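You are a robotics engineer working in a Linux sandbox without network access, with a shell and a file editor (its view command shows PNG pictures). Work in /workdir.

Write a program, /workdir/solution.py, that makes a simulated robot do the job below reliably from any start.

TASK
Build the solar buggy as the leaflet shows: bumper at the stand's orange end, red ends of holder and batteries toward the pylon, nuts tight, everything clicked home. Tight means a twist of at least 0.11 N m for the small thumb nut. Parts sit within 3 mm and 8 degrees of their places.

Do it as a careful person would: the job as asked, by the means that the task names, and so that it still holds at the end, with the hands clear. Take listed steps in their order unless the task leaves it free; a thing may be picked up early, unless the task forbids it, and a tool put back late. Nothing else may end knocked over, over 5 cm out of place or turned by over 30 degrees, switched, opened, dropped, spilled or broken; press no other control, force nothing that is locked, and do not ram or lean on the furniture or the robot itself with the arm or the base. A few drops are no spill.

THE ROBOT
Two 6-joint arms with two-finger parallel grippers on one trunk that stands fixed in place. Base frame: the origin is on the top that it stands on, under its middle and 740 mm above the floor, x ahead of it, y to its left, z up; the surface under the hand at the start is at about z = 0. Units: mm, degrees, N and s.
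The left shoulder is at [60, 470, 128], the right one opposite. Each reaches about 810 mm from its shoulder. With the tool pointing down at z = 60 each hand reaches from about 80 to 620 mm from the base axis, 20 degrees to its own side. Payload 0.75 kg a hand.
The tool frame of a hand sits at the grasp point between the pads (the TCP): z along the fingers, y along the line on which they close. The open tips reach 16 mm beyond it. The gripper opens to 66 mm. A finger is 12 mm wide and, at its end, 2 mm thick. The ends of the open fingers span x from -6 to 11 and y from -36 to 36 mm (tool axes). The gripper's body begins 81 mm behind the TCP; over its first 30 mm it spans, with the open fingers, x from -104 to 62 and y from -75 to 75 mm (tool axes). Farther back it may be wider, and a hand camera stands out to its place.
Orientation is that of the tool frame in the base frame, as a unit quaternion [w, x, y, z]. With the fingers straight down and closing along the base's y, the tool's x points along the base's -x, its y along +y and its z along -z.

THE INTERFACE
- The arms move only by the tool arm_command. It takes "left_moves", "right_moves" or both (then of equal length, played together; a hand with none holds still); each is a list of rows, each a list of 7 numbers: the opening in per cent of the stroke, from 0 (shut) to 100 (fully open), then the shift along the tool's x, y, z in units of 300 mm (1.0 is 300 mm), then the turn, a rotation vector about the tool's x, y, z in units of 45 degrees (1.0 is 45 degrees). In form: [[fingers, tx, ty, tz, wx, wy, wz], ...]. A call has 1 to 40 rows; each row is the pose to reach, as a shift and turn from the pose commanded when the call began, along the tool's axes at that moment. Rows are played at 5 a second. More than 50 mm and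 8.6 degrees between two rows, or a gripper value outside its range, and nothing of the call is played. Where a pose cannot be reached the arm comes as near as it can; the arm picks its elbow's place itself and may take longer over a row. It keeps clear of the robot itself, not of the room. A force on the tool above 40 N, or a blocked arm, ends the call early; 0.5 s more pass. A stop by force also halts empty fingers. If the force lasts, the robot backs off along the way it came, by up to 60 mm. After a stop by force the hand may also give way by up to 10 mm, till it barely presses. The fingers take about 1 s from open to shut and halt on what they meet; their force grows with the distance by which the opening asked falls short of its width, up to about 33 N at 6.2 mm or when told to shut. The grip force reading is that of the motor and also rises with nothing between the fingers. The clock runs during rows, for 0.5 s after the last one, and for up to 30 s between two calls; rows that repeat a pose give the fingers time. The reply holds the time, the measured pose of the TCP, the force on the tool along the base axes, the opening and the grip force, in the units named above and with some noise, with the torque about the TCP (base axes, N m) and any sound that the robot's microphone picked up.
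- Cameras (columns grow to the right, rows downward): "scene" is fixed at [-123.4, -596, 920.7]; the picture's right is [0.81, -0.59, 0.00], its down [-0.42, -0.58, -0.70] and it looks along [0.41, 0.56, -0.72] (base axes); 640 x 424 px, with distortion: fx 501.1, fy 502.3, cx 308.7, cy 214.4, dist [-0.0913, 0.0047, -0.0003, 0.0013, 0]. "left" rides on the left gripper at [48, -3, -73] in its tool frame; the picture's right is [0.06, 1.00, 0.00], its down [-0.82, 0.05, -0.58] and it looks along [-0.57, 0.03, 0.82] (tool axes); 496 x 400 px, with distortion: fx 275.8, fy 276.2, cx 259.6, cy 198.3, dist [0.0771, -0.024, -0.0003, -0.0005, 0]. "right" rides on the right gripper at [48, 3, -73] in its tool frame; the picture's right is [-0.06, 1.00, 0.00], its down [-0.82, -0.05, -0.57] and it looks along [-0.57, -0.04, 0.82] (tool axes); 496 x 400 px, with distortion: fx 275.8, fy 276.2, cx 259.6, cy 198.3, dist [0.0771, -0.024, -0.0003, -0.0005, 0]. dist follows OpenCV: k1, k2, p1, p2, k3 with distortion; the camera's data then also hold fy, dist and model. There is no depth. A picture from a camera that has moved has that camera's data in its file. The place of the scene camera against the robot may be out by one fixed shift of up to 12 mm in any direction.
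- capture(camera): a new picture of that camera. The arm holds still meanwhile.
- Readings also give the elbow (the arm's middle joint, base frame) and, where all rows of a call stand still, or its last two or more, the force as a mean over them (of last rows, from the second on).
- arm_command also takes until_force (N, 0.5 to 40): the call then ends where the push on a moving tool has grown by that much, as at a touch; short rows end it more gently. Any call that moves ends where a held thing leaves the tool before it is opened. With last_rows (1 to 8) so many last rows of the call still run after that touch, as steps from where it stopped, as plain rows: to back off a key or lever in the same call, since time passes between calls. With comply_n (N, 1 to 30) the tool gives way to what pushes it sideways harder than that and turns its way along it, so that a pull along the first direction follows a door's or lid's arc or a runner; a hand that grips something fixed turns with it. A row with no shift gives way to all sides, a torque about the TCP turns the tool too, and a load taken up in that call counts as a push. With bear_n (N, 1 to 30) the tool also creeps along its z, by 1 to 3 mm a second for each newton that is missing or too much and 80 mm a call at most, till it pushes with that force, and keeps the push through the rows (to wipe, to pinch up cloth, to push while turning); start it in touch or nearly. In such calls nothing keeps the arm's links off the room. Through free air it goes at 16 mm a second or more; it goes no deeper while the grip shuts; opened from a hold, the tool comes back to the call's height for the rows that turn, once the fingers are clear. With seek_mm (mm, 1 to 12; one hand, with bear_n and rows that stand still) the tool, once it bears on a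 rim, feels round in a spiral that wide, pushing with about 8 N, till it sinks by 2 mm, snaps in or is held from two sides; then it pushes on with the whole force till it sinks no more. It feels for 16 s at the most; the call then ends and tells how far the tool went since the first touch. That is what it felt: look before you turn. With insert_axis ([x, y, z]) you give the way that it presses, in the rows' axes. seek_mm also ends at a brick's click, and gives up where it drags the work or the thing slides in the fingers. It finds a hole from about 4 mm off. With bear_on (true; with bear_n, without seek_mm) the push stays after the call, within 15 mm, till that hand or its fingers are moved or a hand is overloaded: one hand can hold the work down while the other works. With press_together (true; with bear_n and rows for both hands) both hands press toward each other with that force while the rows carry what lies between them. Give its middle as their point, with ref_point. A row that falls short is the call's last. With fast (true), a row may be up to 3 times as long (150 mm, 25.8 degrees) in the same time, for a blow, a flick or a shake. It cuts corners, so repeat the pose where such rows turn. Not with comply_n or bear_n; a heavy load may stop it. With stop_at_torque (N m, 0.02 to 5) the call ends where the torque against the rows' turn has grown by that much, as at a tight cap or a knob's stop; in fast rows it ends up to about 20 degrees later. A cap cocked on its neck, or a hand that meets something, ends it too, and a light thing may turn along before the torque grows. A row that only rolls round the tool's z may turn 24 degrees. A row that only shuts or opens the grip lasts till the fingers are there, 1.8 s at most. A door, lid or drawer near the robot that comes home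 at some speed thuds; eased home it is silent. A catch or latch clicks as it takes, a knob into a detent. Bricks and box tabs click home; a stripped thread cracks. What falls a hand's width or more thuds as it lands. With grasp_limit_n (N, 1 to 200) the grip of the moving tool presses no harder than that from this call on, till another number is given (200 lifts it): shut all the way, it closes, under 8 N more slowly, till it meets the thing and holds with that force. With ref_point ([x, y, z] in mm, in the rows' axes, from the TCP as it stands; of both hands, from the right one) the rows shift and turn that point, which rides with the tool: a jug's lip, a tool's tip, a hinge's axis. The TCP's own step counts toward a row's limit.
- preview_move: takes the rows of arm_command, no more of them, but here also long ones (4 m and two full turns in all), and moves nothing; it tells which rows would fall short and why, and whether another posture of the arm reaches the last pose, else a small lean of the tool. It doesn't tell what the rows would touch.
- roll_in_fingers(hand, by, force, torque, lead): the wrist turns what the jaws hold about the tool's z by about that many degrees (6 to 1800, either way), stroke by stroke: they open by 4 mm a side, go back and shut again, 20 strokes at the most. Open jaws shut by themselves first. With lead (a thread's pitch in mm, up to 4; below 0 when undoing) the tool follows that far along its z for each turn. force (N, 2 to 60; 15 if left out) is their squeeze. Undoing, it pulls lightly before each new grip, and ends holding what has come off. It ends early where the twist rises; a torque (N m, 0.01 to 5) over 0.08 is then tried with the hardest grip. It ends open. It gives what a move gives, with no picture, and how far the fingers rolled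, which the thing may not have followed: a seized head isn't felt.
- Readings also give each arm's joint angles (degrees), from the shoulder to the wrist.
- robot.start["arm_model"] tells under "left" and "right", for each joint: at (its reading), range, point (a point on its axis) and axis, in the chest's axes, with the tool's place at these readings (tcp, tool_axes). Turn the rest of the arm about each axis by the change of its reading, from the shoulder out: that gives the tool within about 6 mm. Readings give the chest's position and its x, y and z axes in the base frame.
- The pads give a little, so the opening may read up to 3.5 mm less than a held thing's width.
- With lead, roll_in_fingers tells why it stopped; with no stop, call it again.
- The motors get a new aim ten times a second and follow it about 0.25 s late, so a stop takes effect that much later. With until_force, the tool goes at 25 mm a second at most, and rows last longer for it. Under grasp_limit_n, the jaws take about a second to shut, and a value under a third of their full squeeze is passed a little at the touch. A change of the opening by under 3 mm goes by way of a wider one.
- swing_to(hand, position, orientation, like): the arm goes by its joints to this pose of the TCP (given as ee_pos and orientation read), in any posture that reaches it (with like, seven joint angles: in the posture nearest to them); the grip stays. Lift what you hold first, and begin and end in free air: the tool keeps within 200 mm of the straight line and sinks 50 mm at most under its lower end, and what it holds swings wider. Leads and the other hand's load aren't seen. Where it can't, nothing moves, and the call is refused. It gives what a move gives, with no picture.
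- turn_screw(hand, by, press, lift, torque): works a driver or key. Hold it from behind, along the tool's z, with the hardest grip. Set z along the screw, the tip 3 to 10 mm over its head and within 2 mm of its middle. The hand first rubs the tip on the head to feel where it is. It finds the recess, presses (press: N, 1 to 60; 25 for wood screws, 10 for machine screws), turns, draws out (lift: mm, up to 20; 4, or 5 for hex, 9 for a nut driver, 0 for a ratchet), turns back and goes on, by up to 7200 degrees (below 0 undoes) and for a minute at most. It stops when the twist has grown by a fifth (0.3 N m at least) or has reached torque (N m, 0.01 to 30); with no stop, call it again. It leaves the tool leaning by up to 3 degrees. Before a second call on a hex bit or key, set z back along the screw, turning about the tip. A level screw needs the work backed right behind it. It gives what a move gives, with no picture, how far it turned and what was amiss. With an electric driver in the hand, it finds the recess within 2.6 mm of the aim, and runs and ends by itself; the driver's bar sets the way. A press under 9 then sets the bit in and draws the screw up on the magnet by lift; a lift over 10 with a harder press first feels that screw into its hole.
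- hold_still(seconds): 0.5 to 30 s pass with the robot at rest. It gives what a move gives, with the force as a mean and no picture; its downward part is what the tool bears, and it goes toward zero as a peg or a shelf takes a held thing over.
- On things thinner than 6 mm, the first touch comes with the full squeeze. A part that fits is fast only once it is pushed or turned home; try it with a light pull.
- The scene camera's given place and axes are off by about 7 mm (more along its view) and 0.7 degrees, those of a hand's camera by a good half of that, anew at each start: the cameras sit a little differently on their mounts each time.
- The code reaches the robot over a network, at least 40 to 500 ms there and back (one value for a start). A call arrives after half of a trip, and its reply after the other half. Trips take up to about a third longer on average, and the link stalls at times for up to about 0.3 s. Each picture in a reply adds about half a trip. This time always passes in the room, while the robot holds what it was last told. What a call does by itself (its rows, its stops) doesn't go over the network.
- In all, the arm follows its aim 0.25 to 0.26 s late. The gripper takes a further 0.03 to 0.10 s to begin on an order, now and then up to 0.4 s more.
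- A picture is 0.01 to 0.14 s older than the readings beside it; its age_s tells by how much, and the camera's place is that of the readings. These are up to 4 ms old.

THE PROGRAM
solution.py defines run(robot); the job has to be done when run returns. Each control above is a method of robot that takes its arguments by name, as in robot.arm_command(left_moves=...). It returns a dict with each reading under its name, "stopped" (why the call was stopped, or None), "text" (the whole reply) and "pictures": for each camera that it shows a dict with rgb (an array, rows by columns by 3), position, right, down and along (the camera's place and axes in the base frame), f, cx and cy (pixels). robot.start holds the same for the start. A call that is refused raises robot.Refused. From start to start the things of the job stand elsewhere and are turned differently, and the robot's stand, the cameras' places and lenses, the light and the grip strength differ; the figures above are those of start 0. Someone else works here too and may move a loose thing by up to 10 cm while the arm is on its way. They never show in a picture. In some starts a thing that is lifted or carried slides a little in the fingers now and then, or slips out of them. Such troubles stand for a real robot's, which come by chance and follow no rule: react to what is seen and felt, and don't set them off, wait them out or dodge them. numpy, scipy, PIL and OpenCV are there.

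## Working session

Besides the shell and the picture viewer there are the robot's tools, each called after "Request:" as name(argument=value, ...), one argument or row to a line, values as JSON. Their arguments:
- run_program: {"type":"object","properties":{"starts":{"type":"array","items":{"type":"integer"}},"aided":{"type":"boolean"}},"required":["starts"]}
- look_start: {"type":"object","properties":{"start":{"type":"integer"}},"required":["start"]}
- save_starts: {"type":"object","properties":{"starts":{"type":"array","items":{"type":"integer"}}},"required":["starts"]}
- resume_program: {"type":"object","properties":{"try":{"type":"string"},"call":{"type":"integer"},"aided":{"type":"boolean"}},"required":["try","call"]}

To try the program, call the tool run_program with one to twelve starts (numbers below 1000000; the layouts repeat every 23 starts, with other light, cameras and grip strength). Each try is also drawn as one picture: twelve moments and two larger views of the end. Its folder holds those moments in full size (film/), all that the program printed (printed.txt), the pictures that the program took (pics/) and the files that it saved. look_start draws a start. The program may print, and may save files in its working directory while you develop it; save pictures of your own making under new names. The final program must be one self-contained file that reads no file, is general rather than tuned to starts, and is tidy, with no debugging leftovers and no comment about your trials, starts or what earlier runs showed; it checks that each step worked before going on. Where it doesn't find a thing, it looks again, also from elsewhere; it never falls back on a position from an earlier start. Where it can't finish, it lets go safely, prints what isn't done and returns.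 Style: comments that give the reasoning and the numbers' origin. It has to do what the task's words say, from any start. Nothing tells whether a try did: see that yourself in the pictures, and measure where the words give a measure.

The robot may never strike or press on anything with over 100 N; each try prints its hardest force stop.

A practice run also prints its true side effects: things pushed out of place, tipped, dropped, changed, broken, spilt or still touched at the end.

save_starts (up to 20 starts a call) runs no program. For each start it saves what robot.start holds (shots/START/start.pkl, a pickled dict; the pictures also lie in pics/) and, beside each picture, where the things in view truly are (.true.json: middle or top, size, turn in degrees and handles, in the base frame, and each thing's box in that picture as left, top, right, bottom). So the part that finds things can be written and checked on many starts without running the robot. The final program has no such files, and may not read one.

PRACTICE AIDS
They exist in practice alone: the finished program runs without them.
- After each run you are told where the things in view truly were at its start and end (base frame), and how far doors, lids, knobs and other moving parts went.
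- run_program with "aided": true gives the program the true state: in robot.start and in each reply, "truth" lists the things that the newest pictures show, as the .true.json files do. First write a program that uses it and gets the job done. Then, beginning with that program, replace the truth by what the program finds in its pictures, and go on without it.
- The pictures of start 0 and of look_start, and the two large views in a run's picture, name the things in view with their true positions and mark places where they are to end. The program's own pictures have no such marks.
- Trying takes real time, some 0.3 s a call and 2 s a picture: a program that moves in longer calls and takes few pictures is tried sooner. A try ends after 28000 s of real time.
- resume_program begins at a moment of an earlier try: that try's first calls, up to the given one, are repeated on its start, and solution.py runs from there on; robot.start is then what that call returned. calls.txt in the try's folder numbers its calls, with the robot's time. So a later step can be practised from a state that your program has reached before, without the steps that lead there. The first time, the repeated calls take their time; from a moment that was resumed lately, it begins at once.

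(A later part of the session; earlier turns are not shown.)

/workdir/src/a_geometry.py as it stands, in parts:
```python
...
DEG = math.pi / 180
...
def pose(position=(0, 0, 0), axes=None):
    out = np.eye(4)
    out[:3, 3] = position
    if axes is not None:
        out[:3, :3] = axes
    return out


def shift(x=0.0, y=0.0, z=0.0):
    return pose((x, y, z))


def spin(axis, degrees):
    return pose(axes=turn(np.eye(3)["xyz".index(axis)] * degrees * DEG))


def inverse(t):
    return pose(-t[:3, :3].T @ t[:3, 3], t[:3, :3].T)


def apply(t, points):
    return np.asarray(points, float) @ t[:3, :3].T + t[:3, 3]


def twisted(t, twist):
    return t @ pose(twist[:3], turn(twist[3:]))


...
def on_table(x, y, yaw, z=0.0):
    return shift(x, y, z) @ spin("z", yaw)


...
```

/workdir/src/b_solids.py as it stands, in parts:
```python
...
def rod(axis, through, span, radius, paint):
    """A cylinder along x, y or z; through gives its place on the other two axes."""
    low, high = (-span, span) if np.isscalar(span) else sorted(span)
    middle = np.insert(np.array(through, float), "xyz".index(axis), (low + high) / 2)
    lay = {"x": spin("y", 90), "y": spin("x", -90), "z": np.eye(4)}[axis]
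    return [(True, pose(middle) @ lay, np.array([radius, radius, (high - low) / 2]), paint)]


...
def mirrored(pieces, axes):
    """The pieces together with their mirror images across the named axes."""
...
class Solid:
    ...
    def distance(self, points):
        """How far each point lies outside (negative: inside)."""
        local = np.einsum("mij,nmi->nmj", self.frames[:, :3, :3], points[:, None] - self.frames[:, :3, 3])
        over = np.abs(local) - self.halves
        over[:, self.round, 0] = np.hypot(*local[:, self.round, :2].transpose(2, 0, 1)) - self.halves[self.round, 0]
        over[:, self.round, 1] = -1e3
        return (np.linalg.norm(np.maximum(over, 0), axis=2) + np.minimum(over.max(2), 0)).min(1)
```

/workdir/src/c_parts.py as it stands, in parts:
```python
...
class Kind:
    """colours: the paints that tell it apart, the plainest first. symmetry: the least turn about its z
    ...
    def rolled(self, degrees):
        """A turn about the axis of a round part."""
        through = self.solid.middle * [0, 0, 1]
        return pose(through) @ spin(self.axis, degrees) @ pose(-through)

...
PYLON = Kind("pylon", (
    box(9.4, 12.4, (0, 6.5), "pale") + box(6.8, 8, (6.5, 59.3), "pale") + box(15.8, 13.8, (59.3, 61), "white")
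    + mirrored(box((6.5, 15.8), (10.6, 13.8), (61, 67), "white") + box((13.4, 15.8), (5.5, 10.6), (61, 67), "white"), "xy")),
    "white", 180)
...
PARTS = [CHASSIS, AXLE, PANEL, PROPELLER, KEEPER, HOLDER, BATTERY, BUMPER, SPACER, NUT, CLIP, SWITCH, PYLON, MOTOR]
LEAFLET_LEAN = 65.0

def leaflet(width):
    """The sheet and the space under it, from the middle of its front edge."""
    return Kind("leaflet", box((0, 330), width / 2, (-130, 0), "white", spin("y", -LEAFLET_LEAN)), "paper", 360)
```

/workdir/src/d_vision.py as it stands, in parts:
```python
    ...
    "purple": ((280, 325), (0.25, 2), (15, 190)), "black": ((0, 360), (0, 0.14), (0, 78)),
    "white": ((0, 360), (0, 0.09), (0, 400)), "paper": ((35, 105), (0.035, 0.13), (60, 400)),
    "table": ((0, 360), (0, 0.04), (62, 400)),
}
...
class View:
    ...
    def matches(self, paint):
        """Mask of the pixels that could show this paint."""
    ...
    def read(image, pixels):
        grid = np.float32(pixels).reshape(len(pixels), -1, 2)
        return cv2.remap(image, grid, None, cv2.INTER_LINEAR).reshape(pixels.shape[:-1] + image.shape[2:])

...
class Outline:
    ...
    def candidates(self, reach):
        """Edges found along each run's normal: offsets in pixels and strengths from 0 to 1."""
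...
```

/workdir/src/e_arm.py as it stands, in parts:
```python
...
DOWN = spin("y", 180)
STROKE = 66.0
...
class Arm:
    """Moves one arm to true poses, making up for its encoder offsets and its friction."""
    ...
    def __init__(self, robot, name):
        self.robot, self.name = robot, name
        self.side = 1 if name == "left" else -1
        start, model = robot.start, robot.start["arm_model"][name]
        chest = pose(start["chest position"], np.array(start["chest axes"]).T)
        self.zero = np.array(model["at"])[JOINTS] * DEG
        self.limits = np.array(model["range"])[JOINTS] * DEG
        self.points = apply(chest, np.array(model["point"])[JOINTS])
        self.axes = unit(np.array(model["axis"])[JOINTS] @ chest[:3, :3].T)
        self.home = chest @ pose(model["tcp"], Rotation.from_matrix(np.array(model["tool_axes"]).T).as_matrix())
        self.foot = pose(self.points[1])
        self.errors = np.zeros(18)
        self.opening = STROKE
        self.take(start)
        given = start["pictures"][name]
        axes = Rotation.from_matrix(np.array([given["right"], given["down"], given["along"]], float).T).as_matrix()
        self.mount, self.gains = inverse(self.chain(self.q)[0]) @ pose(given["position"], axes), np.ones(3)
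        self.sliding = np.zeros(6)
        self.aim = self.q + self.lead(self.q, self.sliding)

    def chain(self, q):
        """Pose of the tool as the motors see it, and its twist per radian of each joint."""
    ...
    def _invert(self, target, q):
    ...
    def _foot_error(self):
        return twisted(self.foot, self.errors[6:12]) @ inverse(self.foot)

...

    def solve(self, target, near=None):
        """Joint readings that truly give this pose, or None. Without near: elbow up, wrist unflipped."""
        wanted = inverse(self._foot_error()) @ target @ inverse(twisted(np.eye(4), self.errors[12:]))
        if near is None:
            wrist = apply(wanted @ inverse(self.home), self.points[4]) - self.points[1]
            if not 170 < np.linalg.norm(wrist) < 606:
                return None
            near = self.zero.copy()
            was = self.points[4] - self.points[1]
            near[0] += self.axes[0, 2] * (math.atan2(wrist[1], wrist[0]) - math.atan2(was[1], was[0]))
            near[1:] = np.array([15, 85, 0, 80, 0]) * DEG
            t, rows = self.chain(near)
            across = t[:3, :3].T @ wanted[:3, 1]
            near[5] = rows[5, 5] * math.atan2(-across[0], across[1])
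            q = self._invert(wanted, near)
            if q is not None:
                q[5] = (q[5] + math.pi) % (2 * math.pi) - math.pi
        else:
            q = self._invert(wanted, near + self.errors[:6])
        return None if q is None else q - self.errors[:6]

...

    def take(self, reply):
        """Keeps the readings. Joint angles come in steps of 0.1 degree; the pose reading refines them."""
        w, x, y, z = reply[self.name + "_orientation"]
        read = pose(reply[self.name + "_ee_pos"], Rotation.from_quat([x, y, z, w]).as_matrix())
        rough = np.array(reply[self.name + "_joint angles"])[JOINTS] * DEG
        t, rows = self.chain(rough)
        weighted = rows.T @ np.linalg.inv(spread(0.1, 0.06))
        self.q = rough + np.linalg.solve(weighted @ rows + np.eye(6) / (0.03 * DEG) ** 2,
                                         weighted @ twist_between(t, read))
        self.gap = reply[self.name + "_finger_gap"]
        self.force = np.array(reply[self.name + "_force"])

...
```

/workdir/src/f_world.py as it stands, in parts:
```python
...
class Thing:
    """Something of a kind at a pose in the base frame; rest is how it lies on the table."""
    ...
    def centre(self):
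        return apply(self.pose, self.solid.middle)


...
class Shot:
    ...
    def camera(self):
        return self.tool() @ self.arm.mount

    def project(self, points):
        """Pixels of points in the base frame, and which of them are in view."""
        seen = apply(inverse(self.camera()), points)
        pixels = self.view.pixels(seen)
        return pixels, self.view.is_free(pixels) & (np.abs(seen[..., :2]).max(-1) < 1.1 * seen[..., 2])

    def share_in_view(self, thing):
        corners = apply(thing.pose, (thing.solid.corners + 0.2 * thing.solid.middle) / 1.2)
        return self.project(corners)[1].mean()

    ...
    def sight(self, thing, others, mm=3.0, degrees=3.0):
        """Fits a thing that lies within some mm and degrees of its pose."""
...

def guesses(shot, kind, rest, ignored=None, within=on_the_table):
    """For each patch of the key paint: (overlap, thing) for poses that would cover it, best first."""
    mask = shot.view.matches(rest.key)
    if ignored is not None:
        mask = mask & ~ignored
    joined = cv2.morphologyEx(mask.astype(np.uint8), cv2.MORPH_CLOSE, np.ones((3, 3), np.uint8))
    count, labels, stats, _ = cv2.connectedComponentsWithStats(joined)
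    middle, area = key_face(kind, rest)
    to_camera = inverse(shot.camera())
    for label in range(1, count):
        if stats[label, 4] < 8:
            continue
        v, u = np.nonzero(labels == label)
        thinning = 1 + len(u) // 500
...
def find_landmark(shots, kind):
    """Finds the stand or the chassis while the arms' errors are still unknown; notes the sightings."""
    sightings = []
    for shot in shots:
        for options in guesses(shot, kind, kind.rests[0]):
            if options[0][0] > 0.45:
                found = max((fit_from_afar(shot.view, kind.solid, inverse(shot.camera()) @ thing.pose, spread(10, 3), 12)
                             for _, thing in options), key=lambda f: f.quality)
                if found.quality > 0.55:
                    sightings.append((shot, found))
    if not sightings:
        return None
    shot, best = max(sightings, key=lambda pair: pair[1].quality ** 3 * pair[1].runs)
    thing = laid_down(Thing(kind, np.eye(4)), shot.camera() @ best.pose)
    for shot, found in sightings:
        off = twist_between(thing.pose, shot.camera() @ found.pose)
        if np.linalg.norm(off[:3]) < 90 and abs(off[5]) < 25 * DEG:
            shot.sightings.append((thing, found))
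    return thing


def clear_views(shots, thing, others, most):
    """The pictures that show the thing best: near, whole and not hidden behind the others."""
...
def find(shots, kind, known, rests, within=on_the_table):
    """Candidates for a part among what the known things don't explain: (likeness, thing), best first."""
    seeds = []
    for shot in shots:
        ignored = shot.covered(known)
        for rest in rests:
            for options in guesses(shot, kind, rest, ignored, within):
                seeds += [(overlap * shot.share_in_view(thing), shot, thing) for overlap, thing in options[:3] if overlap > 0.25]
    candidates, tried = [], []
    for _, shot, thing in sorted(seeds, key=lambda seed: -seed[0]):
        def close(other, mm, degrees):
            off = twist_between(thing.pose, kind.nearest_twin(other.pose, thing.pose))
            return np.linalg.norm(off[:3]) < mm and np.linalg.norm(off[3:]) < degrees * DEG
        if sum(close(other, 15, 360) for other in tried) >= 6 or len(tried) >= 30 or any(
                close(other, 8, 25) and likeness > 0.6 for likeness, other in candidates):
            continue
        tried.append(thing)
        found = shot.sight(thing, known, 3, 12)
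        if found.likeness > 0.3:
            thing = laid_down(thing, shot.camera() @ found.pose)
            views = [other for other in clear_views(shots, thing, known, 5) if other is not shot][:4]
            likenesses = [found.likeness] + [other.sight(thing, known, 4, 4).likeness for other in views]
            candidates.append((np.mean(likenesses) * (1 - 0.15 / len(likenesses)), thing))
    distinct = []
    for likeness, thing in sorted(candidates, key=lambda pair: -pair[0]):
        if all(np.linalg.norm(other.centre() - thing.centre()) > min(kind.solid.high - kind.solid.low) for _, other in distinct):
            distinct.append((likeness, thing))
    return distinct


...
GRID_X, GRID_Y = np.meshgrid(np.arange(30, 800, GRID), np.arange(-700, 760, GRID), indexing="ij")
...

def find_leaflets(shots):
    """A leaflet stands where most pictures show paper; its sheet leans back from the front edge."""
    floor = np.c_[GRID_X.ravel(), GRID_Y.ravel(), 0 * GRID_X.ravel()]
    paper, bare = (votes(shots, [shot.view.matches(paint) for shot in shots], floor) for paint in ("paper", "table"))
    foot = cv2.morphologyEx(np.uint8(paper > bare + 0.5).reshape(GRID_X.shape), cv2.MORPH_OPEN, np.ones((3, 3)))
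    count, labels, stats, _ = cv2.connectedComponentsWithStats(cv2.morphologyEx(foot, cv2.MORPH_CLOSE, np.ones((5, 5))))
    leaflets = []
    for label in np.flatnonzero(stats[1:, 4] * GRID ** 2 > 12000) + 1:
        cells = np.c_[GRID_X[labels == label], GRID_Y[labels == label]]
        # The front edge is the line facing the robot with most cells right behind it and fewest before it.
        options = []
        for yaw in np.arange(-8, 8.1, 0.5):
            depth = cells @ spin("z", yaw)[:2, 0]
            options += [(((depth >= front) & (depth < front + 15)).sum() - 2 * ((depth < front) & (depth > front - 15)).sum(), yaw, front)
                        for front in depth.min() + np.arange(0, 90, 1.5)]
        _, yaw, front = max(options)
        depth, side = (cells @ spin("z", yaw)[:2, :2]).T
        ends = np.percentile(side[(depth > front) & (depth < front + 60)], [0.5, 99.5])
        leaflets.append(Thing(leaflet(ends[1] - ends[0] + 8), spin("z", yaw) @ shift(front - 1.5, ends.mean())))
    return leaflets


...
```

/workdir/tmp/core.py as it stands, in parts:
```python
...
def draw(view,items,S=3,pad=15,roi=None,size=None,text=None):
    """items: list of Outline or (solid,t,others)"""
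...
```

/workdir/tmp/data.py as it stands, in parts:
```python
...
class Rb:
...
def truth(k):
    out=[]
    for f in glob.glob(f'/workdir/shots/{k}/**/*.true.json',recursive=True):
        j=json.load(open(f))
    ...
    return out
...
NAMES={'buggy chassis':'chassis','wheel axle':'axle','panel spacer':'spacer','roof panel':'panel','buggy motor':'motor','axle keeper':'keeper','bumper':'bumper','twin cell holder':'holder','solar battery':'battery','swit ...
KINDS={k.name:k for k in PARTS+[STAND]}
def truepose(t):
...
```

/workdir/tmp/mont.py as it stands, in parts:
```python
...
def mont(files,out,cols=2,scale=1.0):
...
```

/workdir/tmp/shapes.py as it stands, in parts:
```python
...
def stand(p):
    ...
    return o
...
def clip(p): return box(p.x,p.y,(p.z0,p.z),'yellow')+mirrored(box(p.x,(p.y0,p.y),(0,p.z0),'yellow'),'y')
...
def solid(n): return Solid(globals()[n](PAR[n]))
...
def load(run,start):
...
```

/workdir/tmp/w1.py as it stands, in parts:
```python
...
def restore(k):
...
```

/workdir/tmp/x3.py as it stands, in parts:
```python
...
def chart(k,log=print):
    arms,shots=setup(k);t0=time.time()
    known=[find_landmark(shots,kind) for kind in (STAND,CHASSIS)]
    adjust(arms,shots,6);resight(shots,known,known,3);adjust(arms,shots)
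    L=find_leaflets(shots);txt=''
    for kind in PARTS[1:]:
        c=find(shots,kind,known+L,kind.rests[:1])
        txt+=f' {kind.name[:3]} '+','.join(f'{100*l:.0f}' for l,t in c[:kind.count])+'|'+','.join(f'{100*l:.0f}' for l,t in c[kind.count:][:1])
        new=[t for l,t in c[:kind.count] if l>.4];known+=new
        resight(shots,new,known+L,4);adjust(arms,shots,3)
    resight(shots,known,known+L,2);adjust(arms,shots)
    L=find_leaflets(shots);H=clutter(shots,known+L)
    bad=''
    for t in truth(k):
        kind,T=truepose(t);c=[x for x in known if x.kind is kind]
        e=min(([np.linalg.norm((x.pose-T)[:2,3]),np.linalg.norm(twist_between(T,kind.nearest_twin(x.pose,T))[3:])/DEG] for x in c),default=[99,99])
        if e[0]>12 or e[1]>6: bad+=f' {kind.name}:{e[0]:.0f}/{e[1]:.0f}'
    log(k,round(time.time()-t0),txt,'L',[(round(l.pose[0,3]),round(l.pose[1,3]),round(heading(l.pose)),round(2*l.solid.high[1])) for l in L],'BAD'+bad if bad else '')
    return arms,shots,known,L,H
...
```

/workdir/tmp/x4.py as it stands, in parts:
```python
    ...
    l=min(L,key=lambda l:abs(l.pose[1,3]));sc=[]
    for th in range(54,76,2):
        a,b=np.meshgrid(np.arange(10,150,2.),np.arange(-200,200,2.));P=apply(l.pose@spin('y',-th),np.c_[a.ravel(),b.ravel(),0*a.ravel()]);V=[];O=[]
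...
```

View /workdir/tmp/m.png

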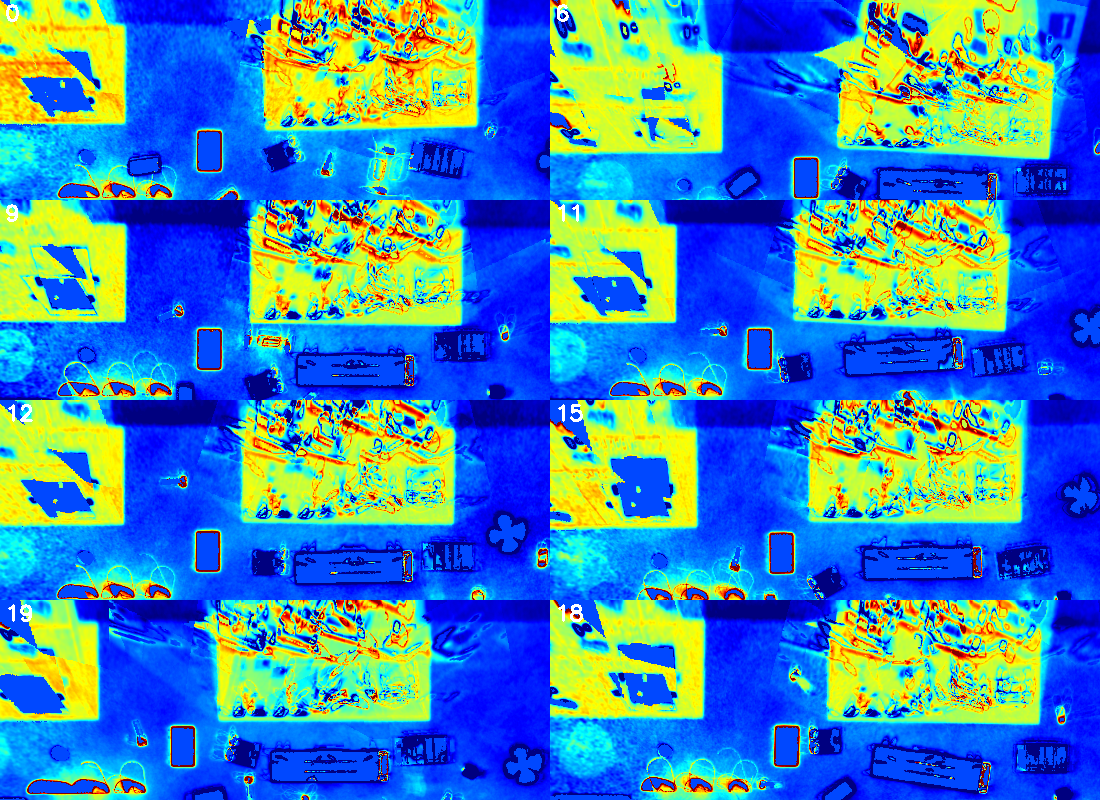

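```bash
cd /workdir && python3 - <<'E'
s=open('src/f_world.py').read()
a=s.index('def find_leaflets');b=s.index('    leaflets = []')
s=s[:a]+'''def find_leaflets(shots):
    """A leaflet stands where the table looks warm, like paper; its sheet leans back from the front edge."""
    floor = np.stack([GRID_X, GRID_Y, 0 * GRID_X], -1)
    warmth, total = 0 * GRID_X, 0 * GRID_X + 1e-9
    for shot in shots:
        pixels, in_view = shot.project(floor)
        light, a, b = shot.view.read(cv2.GaussianBlur(shot.view.features, (0, 0), 1.0), pixels).transpose(2, 0, 1)
        weight = (in_view & (light > 60) & (np.hypot(a, b) < 0.14 * light)) / ((floor - shot.camera()[:3, 3]) ** 2).sum(-1)
        warmth, total = warmth + weight * (0.34 * a + 0.94 * b) / (light + 12), total + weight
    # Paper's warmth is about 0.04 and the table's 0.
    foot = cv2.morphologyEx(np.uint8(warmth > 0.022 * total), cv2.MORPH_OPEN, np.ones((3, 3)))
    count, labels, stats, _ = cv2.connectedComponentsWithStats(cv2.morphologyEx(foot, cv2.MORPH_CLOSE, np.ones((3, 3))))
'''+s[b:]
s=s.replace('''        _, yaw, front = max(options)
''','''        score, yaw, front = max(options)
''').replace('''        leaflets.append(Thing(leaflet(ends[1] - ends[0] + 8), spin("z", yaw) @ shift(front - 1.5, ends.mean())))
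''','''        if front > 400:
            leaflets.append(Thing(leaflet(ends[1] - ends[0] + 6), spin("z", yaw) @ shift(front - 1.5, ends.mean())))
''').replace("score, yaw, front = max","_, yaw, front = max").replace("count, labels, stats, _ = cv2.connectedComponentsWithStats(cv2.morphologyEx(foot","_, labels, stats, _ = cv2.connectedComponentsWithStats(cv2.morphologyEx(foot")
open('src/f_world.py','w').write(s)
s=open('src/d_vision.py').read()
s=s.replace(''' "paper": ((35, 105), (0.035, 0.13), (60, 400)),
    "table"''',''' "table"''').replace('paint in ("paper", "table")','paint == "table"')
open('src/d_vision.py','w').write(s)
E
cd tmp; sed -i 's/range(54,76,2)/range(54,86,2)/' x4.py; python3 x4.py
```

```text
0 62 [(206, -32, 1.5, 427), (215, 615, 0.5, 315)]
1 62 [(214, 0, -0.5, 426), (215, 616, 0.5, 309)]
2 62 [(209, 616, 0.5, 309), (214, -15, -0.5, 426)]
3 62 [(208, 0, -1.5, 423), (218, 644, 0.0, 363)]
4 62 [(202, -7, -1.0, 426), (217, 642, 0.0, 357)]
5 62 [(219, -17, 1.0, 424), (213, 591, 0.5, 264)]
6 60 [(208, 19, -3.0, 427), (208, 663, 1.0, 408)]
7 62 [(212, 39, 2.5, 427), (211, 591, 0.5, 255)]
8 62 [(213, 3, 0.0, 432), (213, 666, 0.5, 413)]
9 62 [(212, -1, -0.5, 426), (218, 615, 0.5, 315)]
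10 60 [(205, 590, 0.5, 255), (211, 5, 1.0, 429)]
11 62 [(207, 14, -3.0, 427), (213, 615, 0.5, 315)]
12 60 [(211, 614, 0.5, 312), (215, 12, -0.5, 426)]
13 62 [(213, 11, -2.0, 426), (218, 641, -0.5, 363)]
14 60 [(211, 3, -1.0, 435), (222, 589, -0.5, 270)]
15 60 [(205, 641, 1.0, 357), (218, 28, -0.5, 426)]
16 62 [(204, -1, 0.5, 429), (213, 642, 0.5, 360)]
17 62 [(204, -23, -2.5, 427), (219, 642, -0.5, 366)]
18 62 [(213, -2, -1.0, 429), (221, 642, -0.5, 369)]
19 62 [(211, 11, 0.0, 428), (211, 591, 0.5, 261)]
```

```bash
cd /workdir; sed -i 's/LEAFLET_LEAN = 65.0/LEAFLET_LEAN = 63.0/' src/c_parts.py; cd tmp; cat > x5.py <<'E'
from w1 import *
ims=[]
def crops(k,T,kind,n=6,S=200):
    arms,shots,things,SG=restore(k);th=Thing(kind,T)
    V=clear_views(shots,th,[],n)
    for i in range(n):
        if i>=len(V): ims.append(np.zeros((S,S,3),np.uint8));continue
        s=V[i];f=s.sight(th,[],4,10);p=s.project(th.centre())[0];r=int(kind.solid.radius*1.5*276/np.linalg.norm(s.camera()[:3,3]-th.centre()))+5
        roi=(max(0,int(p[0])-r),max(0,int(p[1])-r),min(496,int(p[0])+r),min(400,int(p[1])+r))
        ims.append(draw(s.view,[(kind.solid,f.pose)],roi=roi,size=S-1,text=f'{f.quality:.2f} {f.likeness:.2f} L{s.view.features[int(p[1]),int(p[0]),0]:.0f}'))
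for k,name in ((4,'holder'),(0,'axle'),(0,'motor')):
    t=[truepose(t) for t in truth(k) if NAMES[t['name']]==name][0];print(t[1][:3,3]);crops(k,t[1],t[0],7)
crops(16,on_table(332,-258,147),PYLON,7);crops(0,on_table(316,-227,-57),PYLON,7)
mont(ims,'m.png',7)
E
python3 x5.py
```

```text
[665. 190.   0.]
[457. -68.   0.]
[ 311.61 -318.44    0.  ]
```

View /workdir/tmp/m.png

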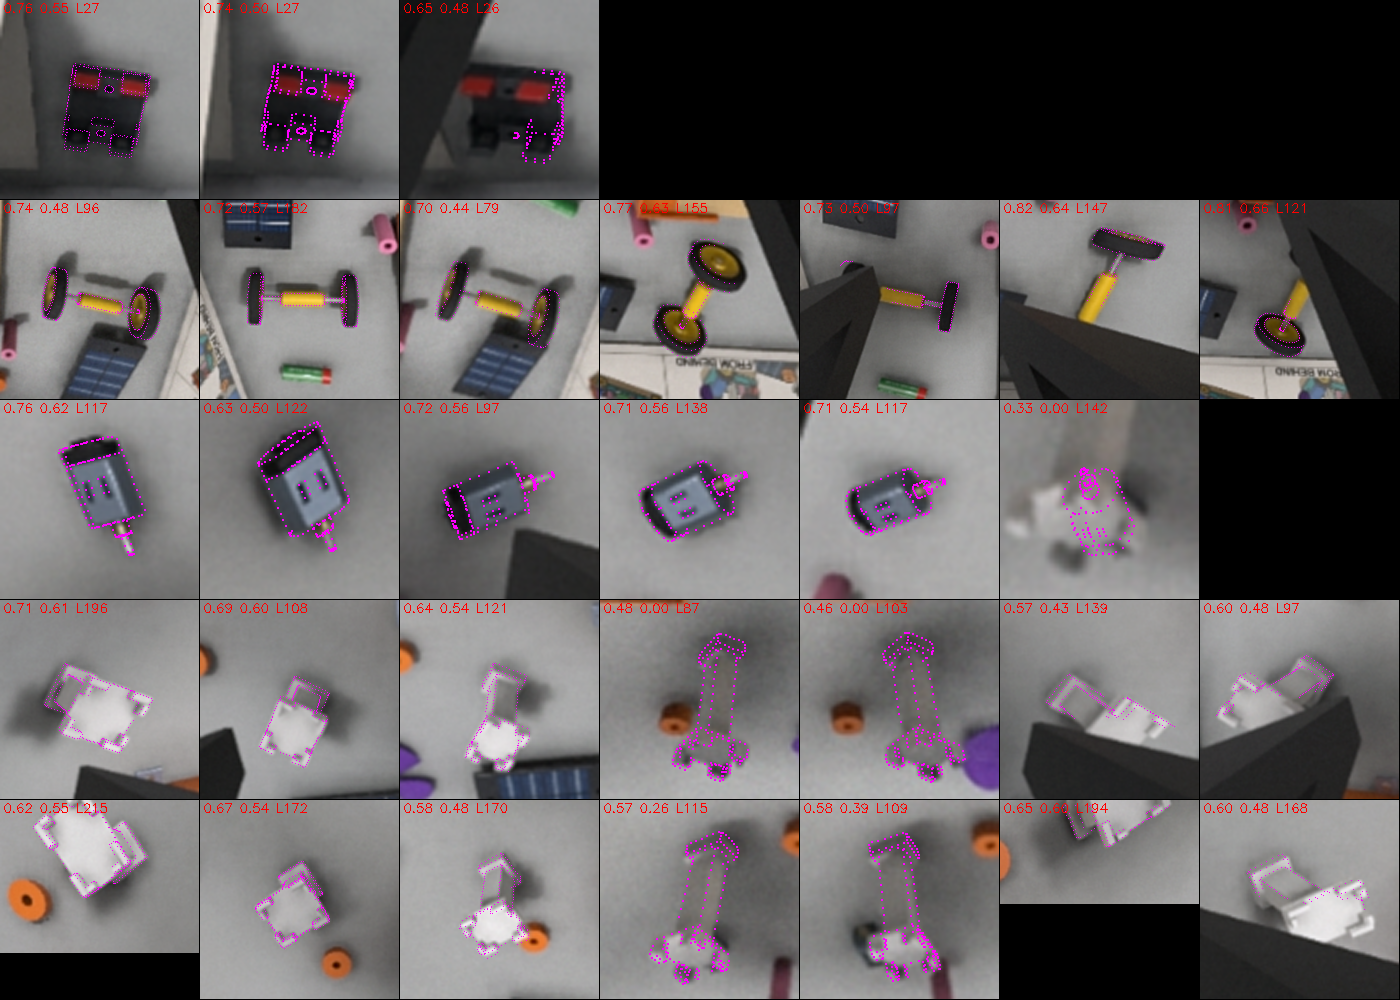

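```bash
cd /workdir && python3 - <<'E'
s=open('src/f_world.py').read()
s=s.replace('''def guesses(shot, kind, rest, ignored=None, within=on_the_table):
    """For each patch of the key paint: (overlap, thing) for poses that would cover it, best first."""
    mask = shot.view.matches(rest.key)
    if ignored is not None:
        mask = mask & ~ignored
''','''def guesses(shot, kind, rest, mask, within=on_the_table):
    """For each patch in a mask of the key paint: (overlap, thing) for poses that would cover it, best first."""
''')
s=s.replace("guesses(shot, kind, kind.rests[0]):","guesses(shot, kind, kind.rests[0], shot.view.matches(kind.rests[0].key)):")
s=s.replace('''            for options in guesses(shot, kind, rest, ignored, within):
                seeds += [(overlap * shot.share_in_view(thing), shot, thing) for overlap, thing in options[:3] if overlap > 0.25]
''','''            # A black part in a shadow stands out only by being darker still.
            for paint in (rest.key, "shaded black") if rest.key == "black" else (rest.key,):
                for options in guesses(shot, kind, rest, shot.view.matches(paint) & ~ignored, within):
                    seeds += [(overlap * shot.share_in_view(thing), shot, thing) for overlap, thing in options[:3] if overlap > 0.2]
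''')
s=s.replace('''            candidates.append((np.mean(likenesses) * (1 - 0.15 / len(likenesses)), thing))''','''            # Shadows or fingers may spoil a view or two.
            candidates.append((np.mean(sorted(likenesses)[-3:]) * (1 - 0.15 / len(likenesses)), thing))''')
open('src/f_world.py','w').write(s)
s=open('src/d_vision.py').read()
s=s.replace('''    "white": ((0, 360), (0, 0.09)''','''    "shaded black": ((0, 360), (0, 0.14), (0, 38)), "white": ((0, 360), (0, 0.09)''')
open('src/d_vision.py','w').write(s)
E
cd tmp; sed -i 's/if l>.4\]/if l>.3]/' x3.py; export OMP_NUM_THREADS=1 OPENBLAS_NUM_THREADS=1; python3 x3.py 2>&1 | sed 's/L \[.*\]//' | sort -n; python3 - <<'E'
from data import *
a=Arm(Rb(0),'left');print(np.degrees(a.limits).T,a.points,a.axes,np.degrees(a.zero),sep='\n')
E
```

```text
0 25  axl 60,53| pan 59|59 pro 50| kee 81,78| hol 60|20 bat 72,71|40 bum 82|26 spa 79,78| nut 82,74|30 cli 73| swi 65|23 pyl 53| mot 56|  
2 23  axl 55,51| pan 65|65 pro 42| kee 74,74|27 hol 67| bat 75,73| bum 87|28 spa 80,78| nut 81,76|35 cli 72| swi 70|13 pyl 42| mot 57|24  
4 22  axl 62,59| pan 63| pro 38| kee 84,75|28 hol 50|21 bat 80,66|55 bum 80|21 spa 78,74| nut 75,75|20 cli 77| swi 61| pyl 55| mot 54|  
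6 23  axl 62,59| pan 63| pro 35| kee 81,76|15 hol 61|16 bat 69,65|38 bum 84| spa 77,72| nut 74,71|26 cli 74| swi 55| pyl 59| mot 59|  
9 22  axl 60,58|29 pan 64| pro 32| kee 83,80|24 hol 59| bat 73,61|52 bum 78|24 spa 78,78| nut 79,78|26 cli 68| swi 70| pyl 65| mot 62|  
10 23  axl 60,55| pan 65| pro 33| kee 74,72|57 hol 60| bat 72,63| bum 76|37 spa 83,79|56 nut 80,78|38 cli 75| swi 64| pyl 61| mot 56|  
13 20  axl 65,58| pan 67| pro 35| kee 84,78|19 hol 65| bat 81,68|21 bum 84|28 spa 81,80| nut 78,73|22 cli 76| swi 68| pyl 68| mot 60|  
15 20  axl 64,60| pan 64| pro 42| kee 84,73|29 hol 62| bat 77,62| bum 87|26 spa 80,80| nut 77,77|29 cli 74| swi 64| pyl 59| mot 54|  
17 21  axl 63,56| pan 62| pro 40| kee 81,71|20 hol 65| bat 73,70| bum 84|25 spa 82,78| nut 86,78|20 cli 66| swi 66| pyl 67| mot 57|  
19 20  axl 61,57| pan 65| pro 44| kee 80,76|19 hol 69| bat 80,58| bum 79|30 spa 81,77| nut 81,61| cli 73| swi 67| pyl 58| mot 60|  BAD motor:13/1 switch:12/1
[[-175. -104.    2. -175. -105. -175.]
 [ 175.   70.  178.  175.  126.  175.]]
[[ 60.1 470.2  80. ]
 [ 60.1 470.2 128. ]
 [133.6 380.1 410.9]
 [259.9 225.1 415.3]
 [323.1 147.6 417.4]
 [322.2 148.7 312.7]]
[[ 0.    0.   -1.  ]
 [ 0.77  0.63  0.  ]
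 [ 0.77  0.63  0.  ]
 [-0.63  0.77 -0.02]
 [ 0.77  0.63 -0.  ]
 [ 0.01 -0.01  1.  ]]
[50.8  11.12 77.64  0.03 92.04 50.68]
```

```bash
cd /workdir && cat > src/g_plan.py <<'E'


# ------------------------------------------------------------------ the job
# The leaflet's steps in their order. Seats are poses in the chassis's frame.

class Step:
    """lead_in: how far above its seat a part is clear of what it goes onto. way: the direction it goes in."""

    def __init__(self, kind, seat, lead_in, way=(0, 0, -1)):
        self.kind, self.seat, self.lead_in, self.way = kind, seat, lead_in, np.array(way, float)

    def backed(self, distance):
        return pose(-distance * self.way) @ self.seat


PANEL_SEAT = DECK + 36
CRADLE = DECK + 61
STEPS = [
    Step(CHASSIS, np.eye(4), 6.5),
    *(Step(AXLE, shift(x, 0, 9.5 - 21.7), 12.5) for x in (FRONT_AXLE, REAR_AXLE)),
    *(Step(KEEPER, shift(x, 0, 16), 4.5) for x in (FRONT_AXLE, REAR_AXLE)),
    Step(BUMPER, shift(BUMPER_PEGS, 0, DECK), 8.5),
    Step(SWITCH, shift(SWITCH_POCKET, 0, DECK), 4),
    Step(HOLDER, shift(BAY, 0, DECK), 7),
    *(Step(BATTERY, shift(BAY, y, DECK + 1.8), 15.5) for y in (15, -15)),
    *(Step(SPACER, shift(BAY + x, 0, DECK), POST_TOP - DECK) for x in (POST, -POST)),
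    Step(PANEL, shift(BAY, 0, PANEL_SEAT), POST_TOP - PANEL_SEAT),
    *(Step(NUT, shift(BAY + x, 0, POST_TOP), 0) for x in (POST, -POST)),
    Step(PYLON, shift(PYLON_POCKET, 0, DECK), 6.5),
    Step(MOTOR, shift(PYLON_POCKET - 2.2, 0, CRADLE), 6),
    Step(CLIP, shift(PYLON_POCKET, 0, CRADLE - 2), 17),
    Step(PROPELLER, shift(PYLON_POCKET - 19, 0, CRADLE + 7.5) @ spin("y", -90), 7, way=(1, 0, 0)),
]


class Pinch:
    """Two faces to hold a part by: their middle, the heading of the line between them, and their distance."""

    def __init__(self, middle, yaw, width, cost=0.0, frame=np.eye(4), reaches=(9, 6, 4, 2)):
        self.frame, self.width, self.cost, self.reaches = frame @ pose(middle) @ spin("z", yaw - 90), width, cost, reaches


def all_round(middle, width, cost=0.0, **options):
    return [Pinch(middle, yaw, width, cost, **options) for yaw in range(0, 180, 15)]


PINCHES = {
    CHASSIS: [Pinch((BAY + x, 0, 5), 90, 58, abs(x) / 20, reaches=(4, 3, 2)) for x in (0, -20, 20)]
    + [Pinch((BAY, y, 7.5), 90, 2.6, 6, reaches=(3.5,)) for y in (27.7, -27.7)],
    AXLE: [Pinch((0, 0, 21.7), 0, 10.2, 0, AXLE.rolled(a), reaches=(5, 4, 3)) for a in range(0, 180, 15)],
    KEEPER: [Pinch((0, 0, 5), 0, 24, reaches=(4, 3, 2)), Pinch((0, 0, 5), 90, 56, 3, reaches=(4, 3, 2))],
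    BUMPER: [Pinch((0, 0, 9), 90, 56), Pinch((0, 0, 8), 0, 14)],
    SWITCH: [Pinch((0, 0, 10), 90, 22), Pinch((0, 0, 10), 0, 12)],
    HOLDER: [Pinch((x, 0, 5.5), 90, 15, reaches=(3, 2)) for x in (17.5, -17.5)]
    + [Pinch((x, 0, 4.5), 90, 50, 3, reaches=(3, 2)) for x in (18, -18)]
    + [Pinch((0, y, 9), 0, 59, 3, reaches=(6, 4)) for y in (15, -15)],
    BATTERY: [Pinch((0, 0, 7.1), 90, 14.2, 0, BATTERY.rolled(a), reaches=(5, 4, 3)) for a in range(0, 180, 15)]
    + [Pinch((0, 0, 7.1), 0, 49, 3, reaches=(5, 4))],
    SPACER: all_round((0, 0, 27), 14),
    PANEL: [Pinch((x, 0, 1), 90, 56, abs(x) / 10, reaches=(5, 3, 1)) for x in (0, -15, 15)],
    NUT: all_round((0, 0, 6), 21, reaches=(4, 3)),
    PYLON: [Pinch((0, 0, 63), 90, 27.6, reaches=(9, 6)), Pinch((0, 0, 63), 0, 31.6, reaches=(9, 6))],
    MOTOR: [Pinch((2.2, 0, 7.5), 90, 20, reaches=(5, 4, 3))],
    CLIP: [Pinch((0, 0, 13), 90, 28.2), Pinch((0, 0, 14), 0, 12.6, 2)],
    PROPELLER: all_round((0, 0, 10), 16, reaches=(3, 2)),
}


# ------------------------------------------------------------------ planning

PAD_X = 3.6  # the middle of a fingertip along the tool's x
HOVER = 55.0  # from this far back the camera sees a part whole and the fingers are clear of it
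ROBOT = Thing(Kind("robot", rod("z", (0, 0), (0, 45), 62, "grey") + rod("z", (0, 0), (45, 800), 30, "grey") + mirrored(
    rod("z", (60, 470), (0, 30), 125, "black") + rod("z", (60, 470), (30, 200), 70, "black"), "y"), "black", 360), np.eye(4))


def surface_points(x, y, z, step):
    grid = np.stack(np.meshgrid(*(np.linspace(a, b, 2 + int((b - a) / step)) for a, b in (x, y, z)), indexing="ij"), -1)
    inner = np.zeros(grid.shape[:3], bool)
    inner[1:-1, 1:-1, 1:-1] = True
    return grid[~inner]


@functools.lru_cache(None)
def hand_points(opening):
    """Points on the hand as rows of x, y, z and the extra room that each is given."""
    rows, table = [], np.array(FINGER[::-1], float)
    for z in [16, 13, 10, 7, 4, 0, -4, -8, -12, -16, -20, -26, -32, -39, -46, -54, -62, -70, -78]:
        x0, x1, thick = (np.interp(z, table[:, 0], table[:, k]) for k in (1, 2, 3))
        ring = surface_points((x0, x1), (opening / 2, opening / 2 + thick), (z, z), 3.5 if z > -21 else 7)
        rows += [np.c_[np.unique(ring, axis=0) * [1, side, 1], np.full(len(ring) // 2, np.interp(z, (-60, 0), (3, 0)))]
                 for side in (-1, 1)]
    camera, body, housing, wrist = (((28, 68), (-25, 25), (-90, -62)), ((-104, 62), (-75, 75), (-111, -81)),
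                                    ((-125, 55), (-50, 50), (-165, -111)), ((-50, 50), (-50, 50), (-250, -165)))
    for block, step in ((camera, 8), (body, 16), (housing, 25), (wrist, 35)):
        points = surface_points(*block, step)
        rows.append(np.c_[points, np.full(len(points), step / 3)])
    return np.concatenate(rows)


class Room:
    """Tells how near points come to the things and the clutter on the table."""

    def __init__(self, things, heights):
        self.things, self.heights = things, heights

    @staticmethod
    def layers(heights):
        """For each 6 mm of height: how far it is to the nearest clutter that rises above it."""
        return np.array([(cv2.distanceTransform(np.uint8(heights <= z), cv2.DIST_L2, 5) - 0.5) * GRID for z in range(0, 102, 6)])

    def without(self, *gone):
        return Room([thing for thing in self.things if thing not in gone], self.heights)

    def clearance(self, points, extra=0.0, enough=8.0):
        extra = np.broadcast_to(extra, len(points))
        cells = ((points - [GRID_X[0, 0] - GRID / 2, GRID_Y[0, 0] - GRID / 2, 0]) / [GRID, GRID, 6]).astype(int)
        i, j, k = np.clip(cells, 0, np.array(self.heights.shape)[[1, 2, 0]] - 1).T
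        least = min(enough, (self.heights[k, i, j] - extra).min())
        low, high = points.min(0), points.max(0)
        for thing in self.things:
            centre = thing.centre()
            if np.linalg.norm(centre - np.clip(centre, low, high)) > thing.solid.radius + least + 12:
                continue
            local = apply(inverse(thing.pose), points)
            near = (np.maximum(local - thing.solid.high, thing.solid.low - local).max(1) - extra) < least
            if near.any():
                least = min(least, (thing.solid.distance(local[near]) - extra[near]).min())
        return least

    def hand_clearance(self, tool, opening, enough=8.0):
        hand = hand_points(round(opening))
        points = apply(tool, hand[:, :3])
        if (points[:, 2] - hand[:, 3]).min() < 0.9:
            return -9.0
        return self.clearance(points, hand[:, 3], enough)

    def widest_opening(self, tool, width):
        """The opening that leaves the fingers most room between the part and its neighbours, and that room."""
        best = (-9.0, width)
        for play in sorted({min(play, (STROKE - width) / 2) for play in (6, 4, 2.8, 2)}, reverse=True):
            if min(play - 1, 4) > best[0]:
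                best = max(best, (min(self.hand_clearance(tool, width + 2 * play, 4), play - 1), width + 2 * play))
        return best[1], best[0]


class Grasp:
    """A pose of the tool in the part's frame."""

    def __init__(self, pinch, t, cost):
        self.pinch, self.width, self.pose, self.cost = pinch, pinch.width, t, cost


@functools.lru_cache(None)
def grasps(kind):
    """All ways to put the fingers on the part's pinches without touching it elsewhere."""
    found = []
    for pinch in PINCHES[kind]:
        hand = hand_points(round(pinch.width + 2))[:, :3]
        hand = hand[hand[:, 2] > -100]
        hand = np.vstack([hand, [(x, y, -45) for x in (-20, 0, 20) for y in (-10, 0, 10)]])
        for roll, flip, reach in itertools.product(range(-180, 180, 10), (0, 180), pinch.reaches):
            t = pinch.frame @ spin("y", roll) @ DOWN @ spin("z", flip) @ shift(-PAD_X, 0, reach - 16)
            found.append(Grasp(pinch, t, pinch.cost + 0.4 * (pinch.reaches[0] - reach)))
    return found


def lean(tool):
    return math.degrees(math.acos(np.clip(-tool[2, 2], -1, 1)))


def fits_part(kind, grasp):
    if not hasattr(grasp, "fits"):
        hand = hand_points(round(grasp.width + 3))
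        points = apply(grasp.pose, hand[:, :3])
        near = np.maximum(points - kind.solid.high, kind.solid.low - points).max(1) < 10
        grasp.fits = not near.any() or (kind.solid.distance(points[near]) - hand[near, 3]).min() > 0.3
    return grasp.fits


class Stance:
    """An arm with its hand round a part: joint angles there, the opening to use, and how awkward it is."""

    def __init__(self, arm, grasp, t, q, opening, cost):
        self.arm, self.grasp, self.part, self.q, self.opening, self.cost = arm, grasp, t, q, opening, cost


def stance(arm, kind, grasp, t, room, way_out):
    """Checks a grasp on a part at t, which comes or goes by the shift way_out. None where it won't do."""
    tool = t @ grasp.pose
    tips = apply(tool, [(x, y * (grasp.width / 2 + 4), 16) for x in FINGER[0][1:3] for y in (-1, 1)])
    if tips[:, 2].min() < 0.9 or not fits_part(kind, grasp):
        return None
    q = arm.solve(tool)
    margin = arm.margin(q)
    if margin < 0:
        return None
    opening, clear = room.widest_opening(tool, grasp.width)
    if clear < 0.5:
        return None
    for other in (tool @ shift(z=-HOVER), pose(way_out) @ tool):
        margin = min(margin, arm.margin(arm.solve(other, q)))
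        if margin < 0 or room.hand_clearance(other, opening, 1) < 0.5:
            return None
    return Stance(arm, grasp, t, q, opening, (lean(tool) / 15) ** 2 + 6 / (clear + 0.5) + 12 / (margin + 4))


def seats(step, frame):
    """All poses in which the part counts as seated."""
    kind = step.kind
    rolls = [kind.rolled(a) for a in range(0, 360, 15)] if kind.axis else [np.eye(4)]
    return [frame @ step.seat @ twin @ roll for twin in kind.twins[:1 if kind.axis == "z" else 4] for roll in rolls]


class Planner:
    """Chooses arm and grasp for a step, with stops on the table where one grasp won't serve both ends."""

    def __init__(self, arms, step, frame, room):
        self.arms, self.step, self.kind, self.room = arms, step, step.kind, room
        self.seats = np.array(seats(step, frame))
        self.grasps = grasps(self.kind)
        self.poses = np.array([grasp.pose for grasp in self.grasps])
        self._ends = {}

    def leans(self, t):
        return np.degrees(np.arccos(np.clip(-(self.poses[:, :3, 2] @ t[2, :3]), -1, 1)))

    def end(self, arm, grasp):
        """The best stance for seating the part with this grasp."""
        if (arm, grasp) not in self._ends:
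            options = []
            tools = self.seats @ grasp.pose
            for k in np.argsort(tools[:, 2, 2], kind="stable"):
                if lean(tools[k]) > 56 or options and lean(tools[k]) > lean(options[0].part @ grasp.pose) + 8:
                    break
                option = stance(arm, self.kind, grasp, self.seats[k], self.room, -self.step.way * (self.step.lead_in + 25))
                options += [option] if option else []
            self._ends[arm, grasp] = min(options, key=lambda option: option.cost, default=None)
        return self._ends[arm, grasp]

    def start(self, arm, grasp, t):
        return stance(arm, self.kind, grasp, t, self.room, np.array([0, 0, 45.0]))

    def direct(self, t, tries=400):
        """(cost, stance at the start, stance at the seat) for a part at t, or None."""
        first, last = self.leans(t), np.min([self.leans(seat) for seat in self.seats], 0)
        bounds = np.array([grasp.cost for grasp in self.grasps]) + (first / 15) ** 2 + 2 * (last / 15) ** 2
        best = None
        for k in np.argsort(bounds, kind="stable")[:tries]:
            if max(first[k], last[k]) > 56:
                continue
            if best and bounds[k] + 5 > best[0]:
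                break
            for arm in self.arms:
                start = self._ends.get((arm, self.grasps[k]), True) and self.start(arm, self.grasps[k], t)
                end = start and self.end(arm, self.grasps[k])
                if end:
                    cost = self.grasps[k].cost + start.cost + 2 * end.cost
                    if not best or cost < best[0]:
                        best = cost, start, end
        return best
E
python3 - <<'E'
s=open('/workdir/src/g_plan.py').read()
s=s.replace('''        hand = hand_points(round(pinch.width + 2))[:, :3]
        hand = hand[hand[:, 2] > -100]
        hand = np.vstack([hand, [(x, y, -45) for x in (-20, 0, 20) for y in (-10, 0, 10)]])
''','').replace('"""All ways to put the fingers on the part\'s pinches without touching it elsewhere."""','"""All ways to put the fingers on the part\'s pinches."""')
open('/workdir/src/g_plan.py','w').write(s)
E
cd tmp && cat > x6.py <<'E'
from w1 import *
CH=pickle.load(open('chart.pkl','rb'))
def world(k):
    rb=Rb(k);arms=[Arm(rb,n) for n in ('left','right')];E,TW,TH,L,H=CH[k]
    for a,e in zip(arms,E):a.errors=e
    return arms,[Thing(KINDS[n],p) for n,p in TH],[Thing(leaflet(w),p) for w,p in L],Room.layers(H)
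def job(k):
    arms,things,L,H=world(k);stand=things[0];loose=things[1:];frame=stand.pose@shift(z=STAND_TOP);built=[];txt='';t0=time.time()
    for step in STEPS[:-1]:
        best=None
        for th in [t for t in loose if t.kind is step.kind]:
            room=Room([stand,ROBOT]+L+built+[t for t in loose if t is not th],H)
            p=Planner(arms,step,frame,room).direct(th.pose)
            if not best or (p and (not best[0] or p[0]<best[0][0])): best=p,th
        if not best: txt+=f' {step.kind.name[:3]}:MISSING';continue
        p,th=best;loose.remove(th)
        built.append(Thing(step.kind,frame@step.seat))
        txt+=f' {step.kind.name[:3]}:'+(f'{p[1].arm.name[0]}{p[0]:.0f}' if p else f'NO({th.pose[0,3]:.0f},{th.pose[1,3]:.0f})')
    print(k,round(time.time()-t0),stand.pose[:2,3].round(),txt,flush=True)
if __name__=='__main__':
    import multiprocessing
    multiprocessing.Pool(2).map(job,list(map(int,sys.argv[1:])) or range(20),1)
E
export OMP_NUM_THREADS=1 OPENBLAS_NUM_THREADS=1; time python3 x6.py 0 1 2 3 4 5
```

```text
0 60 [334. -13.]  cha:r7 axl:r7 axl:l6 kee:NO(239,147) kee:NO(466,408) bum:NO(393,250) swi:r8 hol:NO(486,140) bat:l13 bat:l19 spa:r5 spa:r12 pan:r6 nut:r5 nut:r7 pyl:r9 mot:r12 cli:l6
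1 99 [337.  -9.]  cha:r11 axl:r6 axl:l6 kee:r5 kee:NO(602,245) bum:NO(381,268) swi:r17 hol:l6 bat:l14 bat:NO(665,307) spa:r5 spa:r7 pan:r7 nut:r5 nut:r7 pyl:r11 mot:r13 cli:r11
3 47 [338. -65.]  cha:r8 axl:r7 axl:l7 kee:NO(552,314) kee:l5 bum:r48 swi:r6 hol:l18 bat:l18 bat:l19 spa:r5 spa:r5 pan:r5 nut:r5 nut:r5 pyl:r7 mot:r8 cli:r14
2 104 [288. -10.]  cha:l8 axl:l14 axl:l6 kee:r11 kee:NO(567,256) bum:NO(369,263) swi:r21 hol:l6 bat:l13 bat:l16 spa:r5 spa:r7 pan:r5 nut:r5 nut:r6 pyl:r7 mot:r9 cli:r7
4 41 [343. -59.]  cha:r12 axl:r6 axl:l7 kee:NO(570,327) kee:l5 bum:NO(341,218) swi:r7 hol:NO(674,192) bat:l18 bat:l18 spa:r5 spa:r6 pan:r5 nut:r5 nut:r6 pyl:r7 mot:r8 cli:r7
5 78 [336.  38.]  cha:l10 axl:r6 axl:l6 kee:l12 kee:l5 bum:NO(386,275) swi:r7 hol:l6 bat:l13 bat:l13 spa:r6 spa:r12 pan:r7 nut:r6 nut:r11 pyl:r18 mot:r20 cli:r19/workdir/tmp/../src/g_plan.py:110: RuntimeWarning: overflow encountered in multiply
  return np.array([(cv2.distanceTransform(np.uint8(heights <= z), cv2.DIST_L2, 5) - 0.5) * GRID for z in range(0, 102, 6)])
/workdir/tmp/../src/g_plan.py:110: RuntimeWarning: overflow encountered in multiply
  return np.array([(cv2.distanceTransform(np.uint8(heights <= z), cv2.DIST_L2, 5) - 0.5) * GRID for z in range(0, 102, 6)])

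real	4m2.058s
user	7m0.978s
sys	0m6.094s
```

```bash
cd /workdir && python3 - <<'E'
s=open('src/e_arm.py').read()
a=s.index('    def solve(self, target, near=None):');b=s.index('    def take(self, reply):')
s=s[:a]+'''    def _angles(self, tools):
        """Joint angles in closed form (elbow up, wrist unflipped), each in its own sense and from its own zero."""
        wrist = tools[..., :3, :3] @ apply(inverse(self.home), self.points[4]) + tools[..., :3, 3] - self.points[1]
        upper, fore = np.linalg.norm(self.points[2] - self.points[1]), np.linalg.norm(self.points[4] - self.points[2])
        swing, span = np.arctan2(wrist[..., 1], wrist[..., 0]), np.linalg.norm(wrist, axis=-1)
        bend = np.arccos(np.clip((span ** 2 - upper ** 2 - fore ** 2) / (2 * upper * fore), -1, 1))
        rise = np.arcsin(wrist[..., 2] / span) + np.arctan2(fore * np.sin(bend), upper + fore * np.cos(bend))
        hinge = np.stack([-np.sin(swing), np.cos(swing), 0 * swing], -1)
        forearm = np.stack([np.cos(swing) * np.cos(rise - bend), np.sin(swing) * np.cos(rise - bend), np.sin(rise - bend)], -1)
        under, y, z = np.cross(hinge, forearm), tools[..., :3, 1], tools[..., :3, 2]
        twist = np.arctan2((z * hinge).sum(-1), (z * under).sum(-1))
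        pivot = np.cos(twist)[..., None] * hinge - np.sin(twist)[..., None] * under
        roll = np.arctan2((np.cross(pivot, y) * z).sum(-1), (pivot * y).sum(-1))
        angles = np.stack([swing, -rise, bend, twist, np.arccos(np.clip((z * forearm).sum(-1), -1, 1)), roll], -1)
        return angles, (hinge, forearm, z)

    def roughly(self, targets):
        """Joint readings for one pose or many, good to about a degree."""
        angles = self._angles(inverse(self._foot_error()) @ targets)[0]
        q = self.zero + self._senses * (angles - self._home_angles) - self.errors[:6]
        return (q + math.pi) % (2 * math.pi) - math.pi

    def solve(self, target, near=None):
        """Joint readings that truly give this pose, or None."""
        wanted = inverse(self._foot_error()) @ target @ inverse(twisted(np.eye(4), self.errors[12:]))
        q = self._invert(wanted, (self.roughly(target) if near is None else near) + self.errors[:6])
        return None if q is None else q - self.errors[:6]

    def margin(self, q):
        """Degrees to the nearest joint limit. A nearly straight elbow or wrist counts as one."""
        if q is None:
            return -1.0
        low = np.maximum(self.limits[:, 0], np.array([-180, -180, 32, -80, 10, -180]) * DEG)
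        high = np.minimum(self.limits[:, 1], np.array([180, 180, 150, 80, 180, 180]) * DEG)
        return np.minimum(q - low, high - q).min(-1) / DEG - 4

'''+s[b:]
s=s.replace('''        self.errors = np.zeros(18)
''','''        self._home_angles, (hinge, forearm, along) = self._angles(self.home)
        self._senses = np.sign((self.axes * [(0, 0, 1), hinge, hinge, forearm, hinge, along]).sum(1))
        self.errors = np.zeros(18)
''')
open('src/e_arm.py','w').write(s)
E
cd tmp && python3 - <<'E'
from data import *
rng=np.random.default_rng(0)
for n in ('left','right'):
    a=Arm(Rb(3),n);a.errors[:6]=rng.normal(0,.03,6);E=[]
    for i in range(300):
        q=np.radians(rng.uniform([-40,-30,35,-60,15,-170],[100,50,140,60,120,170]));T=a.tool(q)
        if (T[:3,3]-T[:3,2]*200-a.points[1])[:2]@a.chain(np.r_[q[0],a.zero[1:]])[0][:2,3]<-1e9: continue
        E.append(np.degrees(a.roughly(T)-q))
    print(np.percentile(np.abs(E),[50,95],axis=0),a._senses)
t0=time.time()
for i in range(100):a.solve(T)
print(time.time()-t0)
E
```

```text
[[0.01 0.01 0.01 0.05 0.03 0.02]
 [0.03 0.03 0.06 0.16 0.09 0.13]] [-1.  1.  1. -1.  1. -1.]
[[0.   0.   0.01 0.05 0.02 0.02]
 [0.02 0.01 0.03 0.14 0.08 0.11]] [1. 1. 1. 1. 1. 1.]
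0.049094438552856445
```

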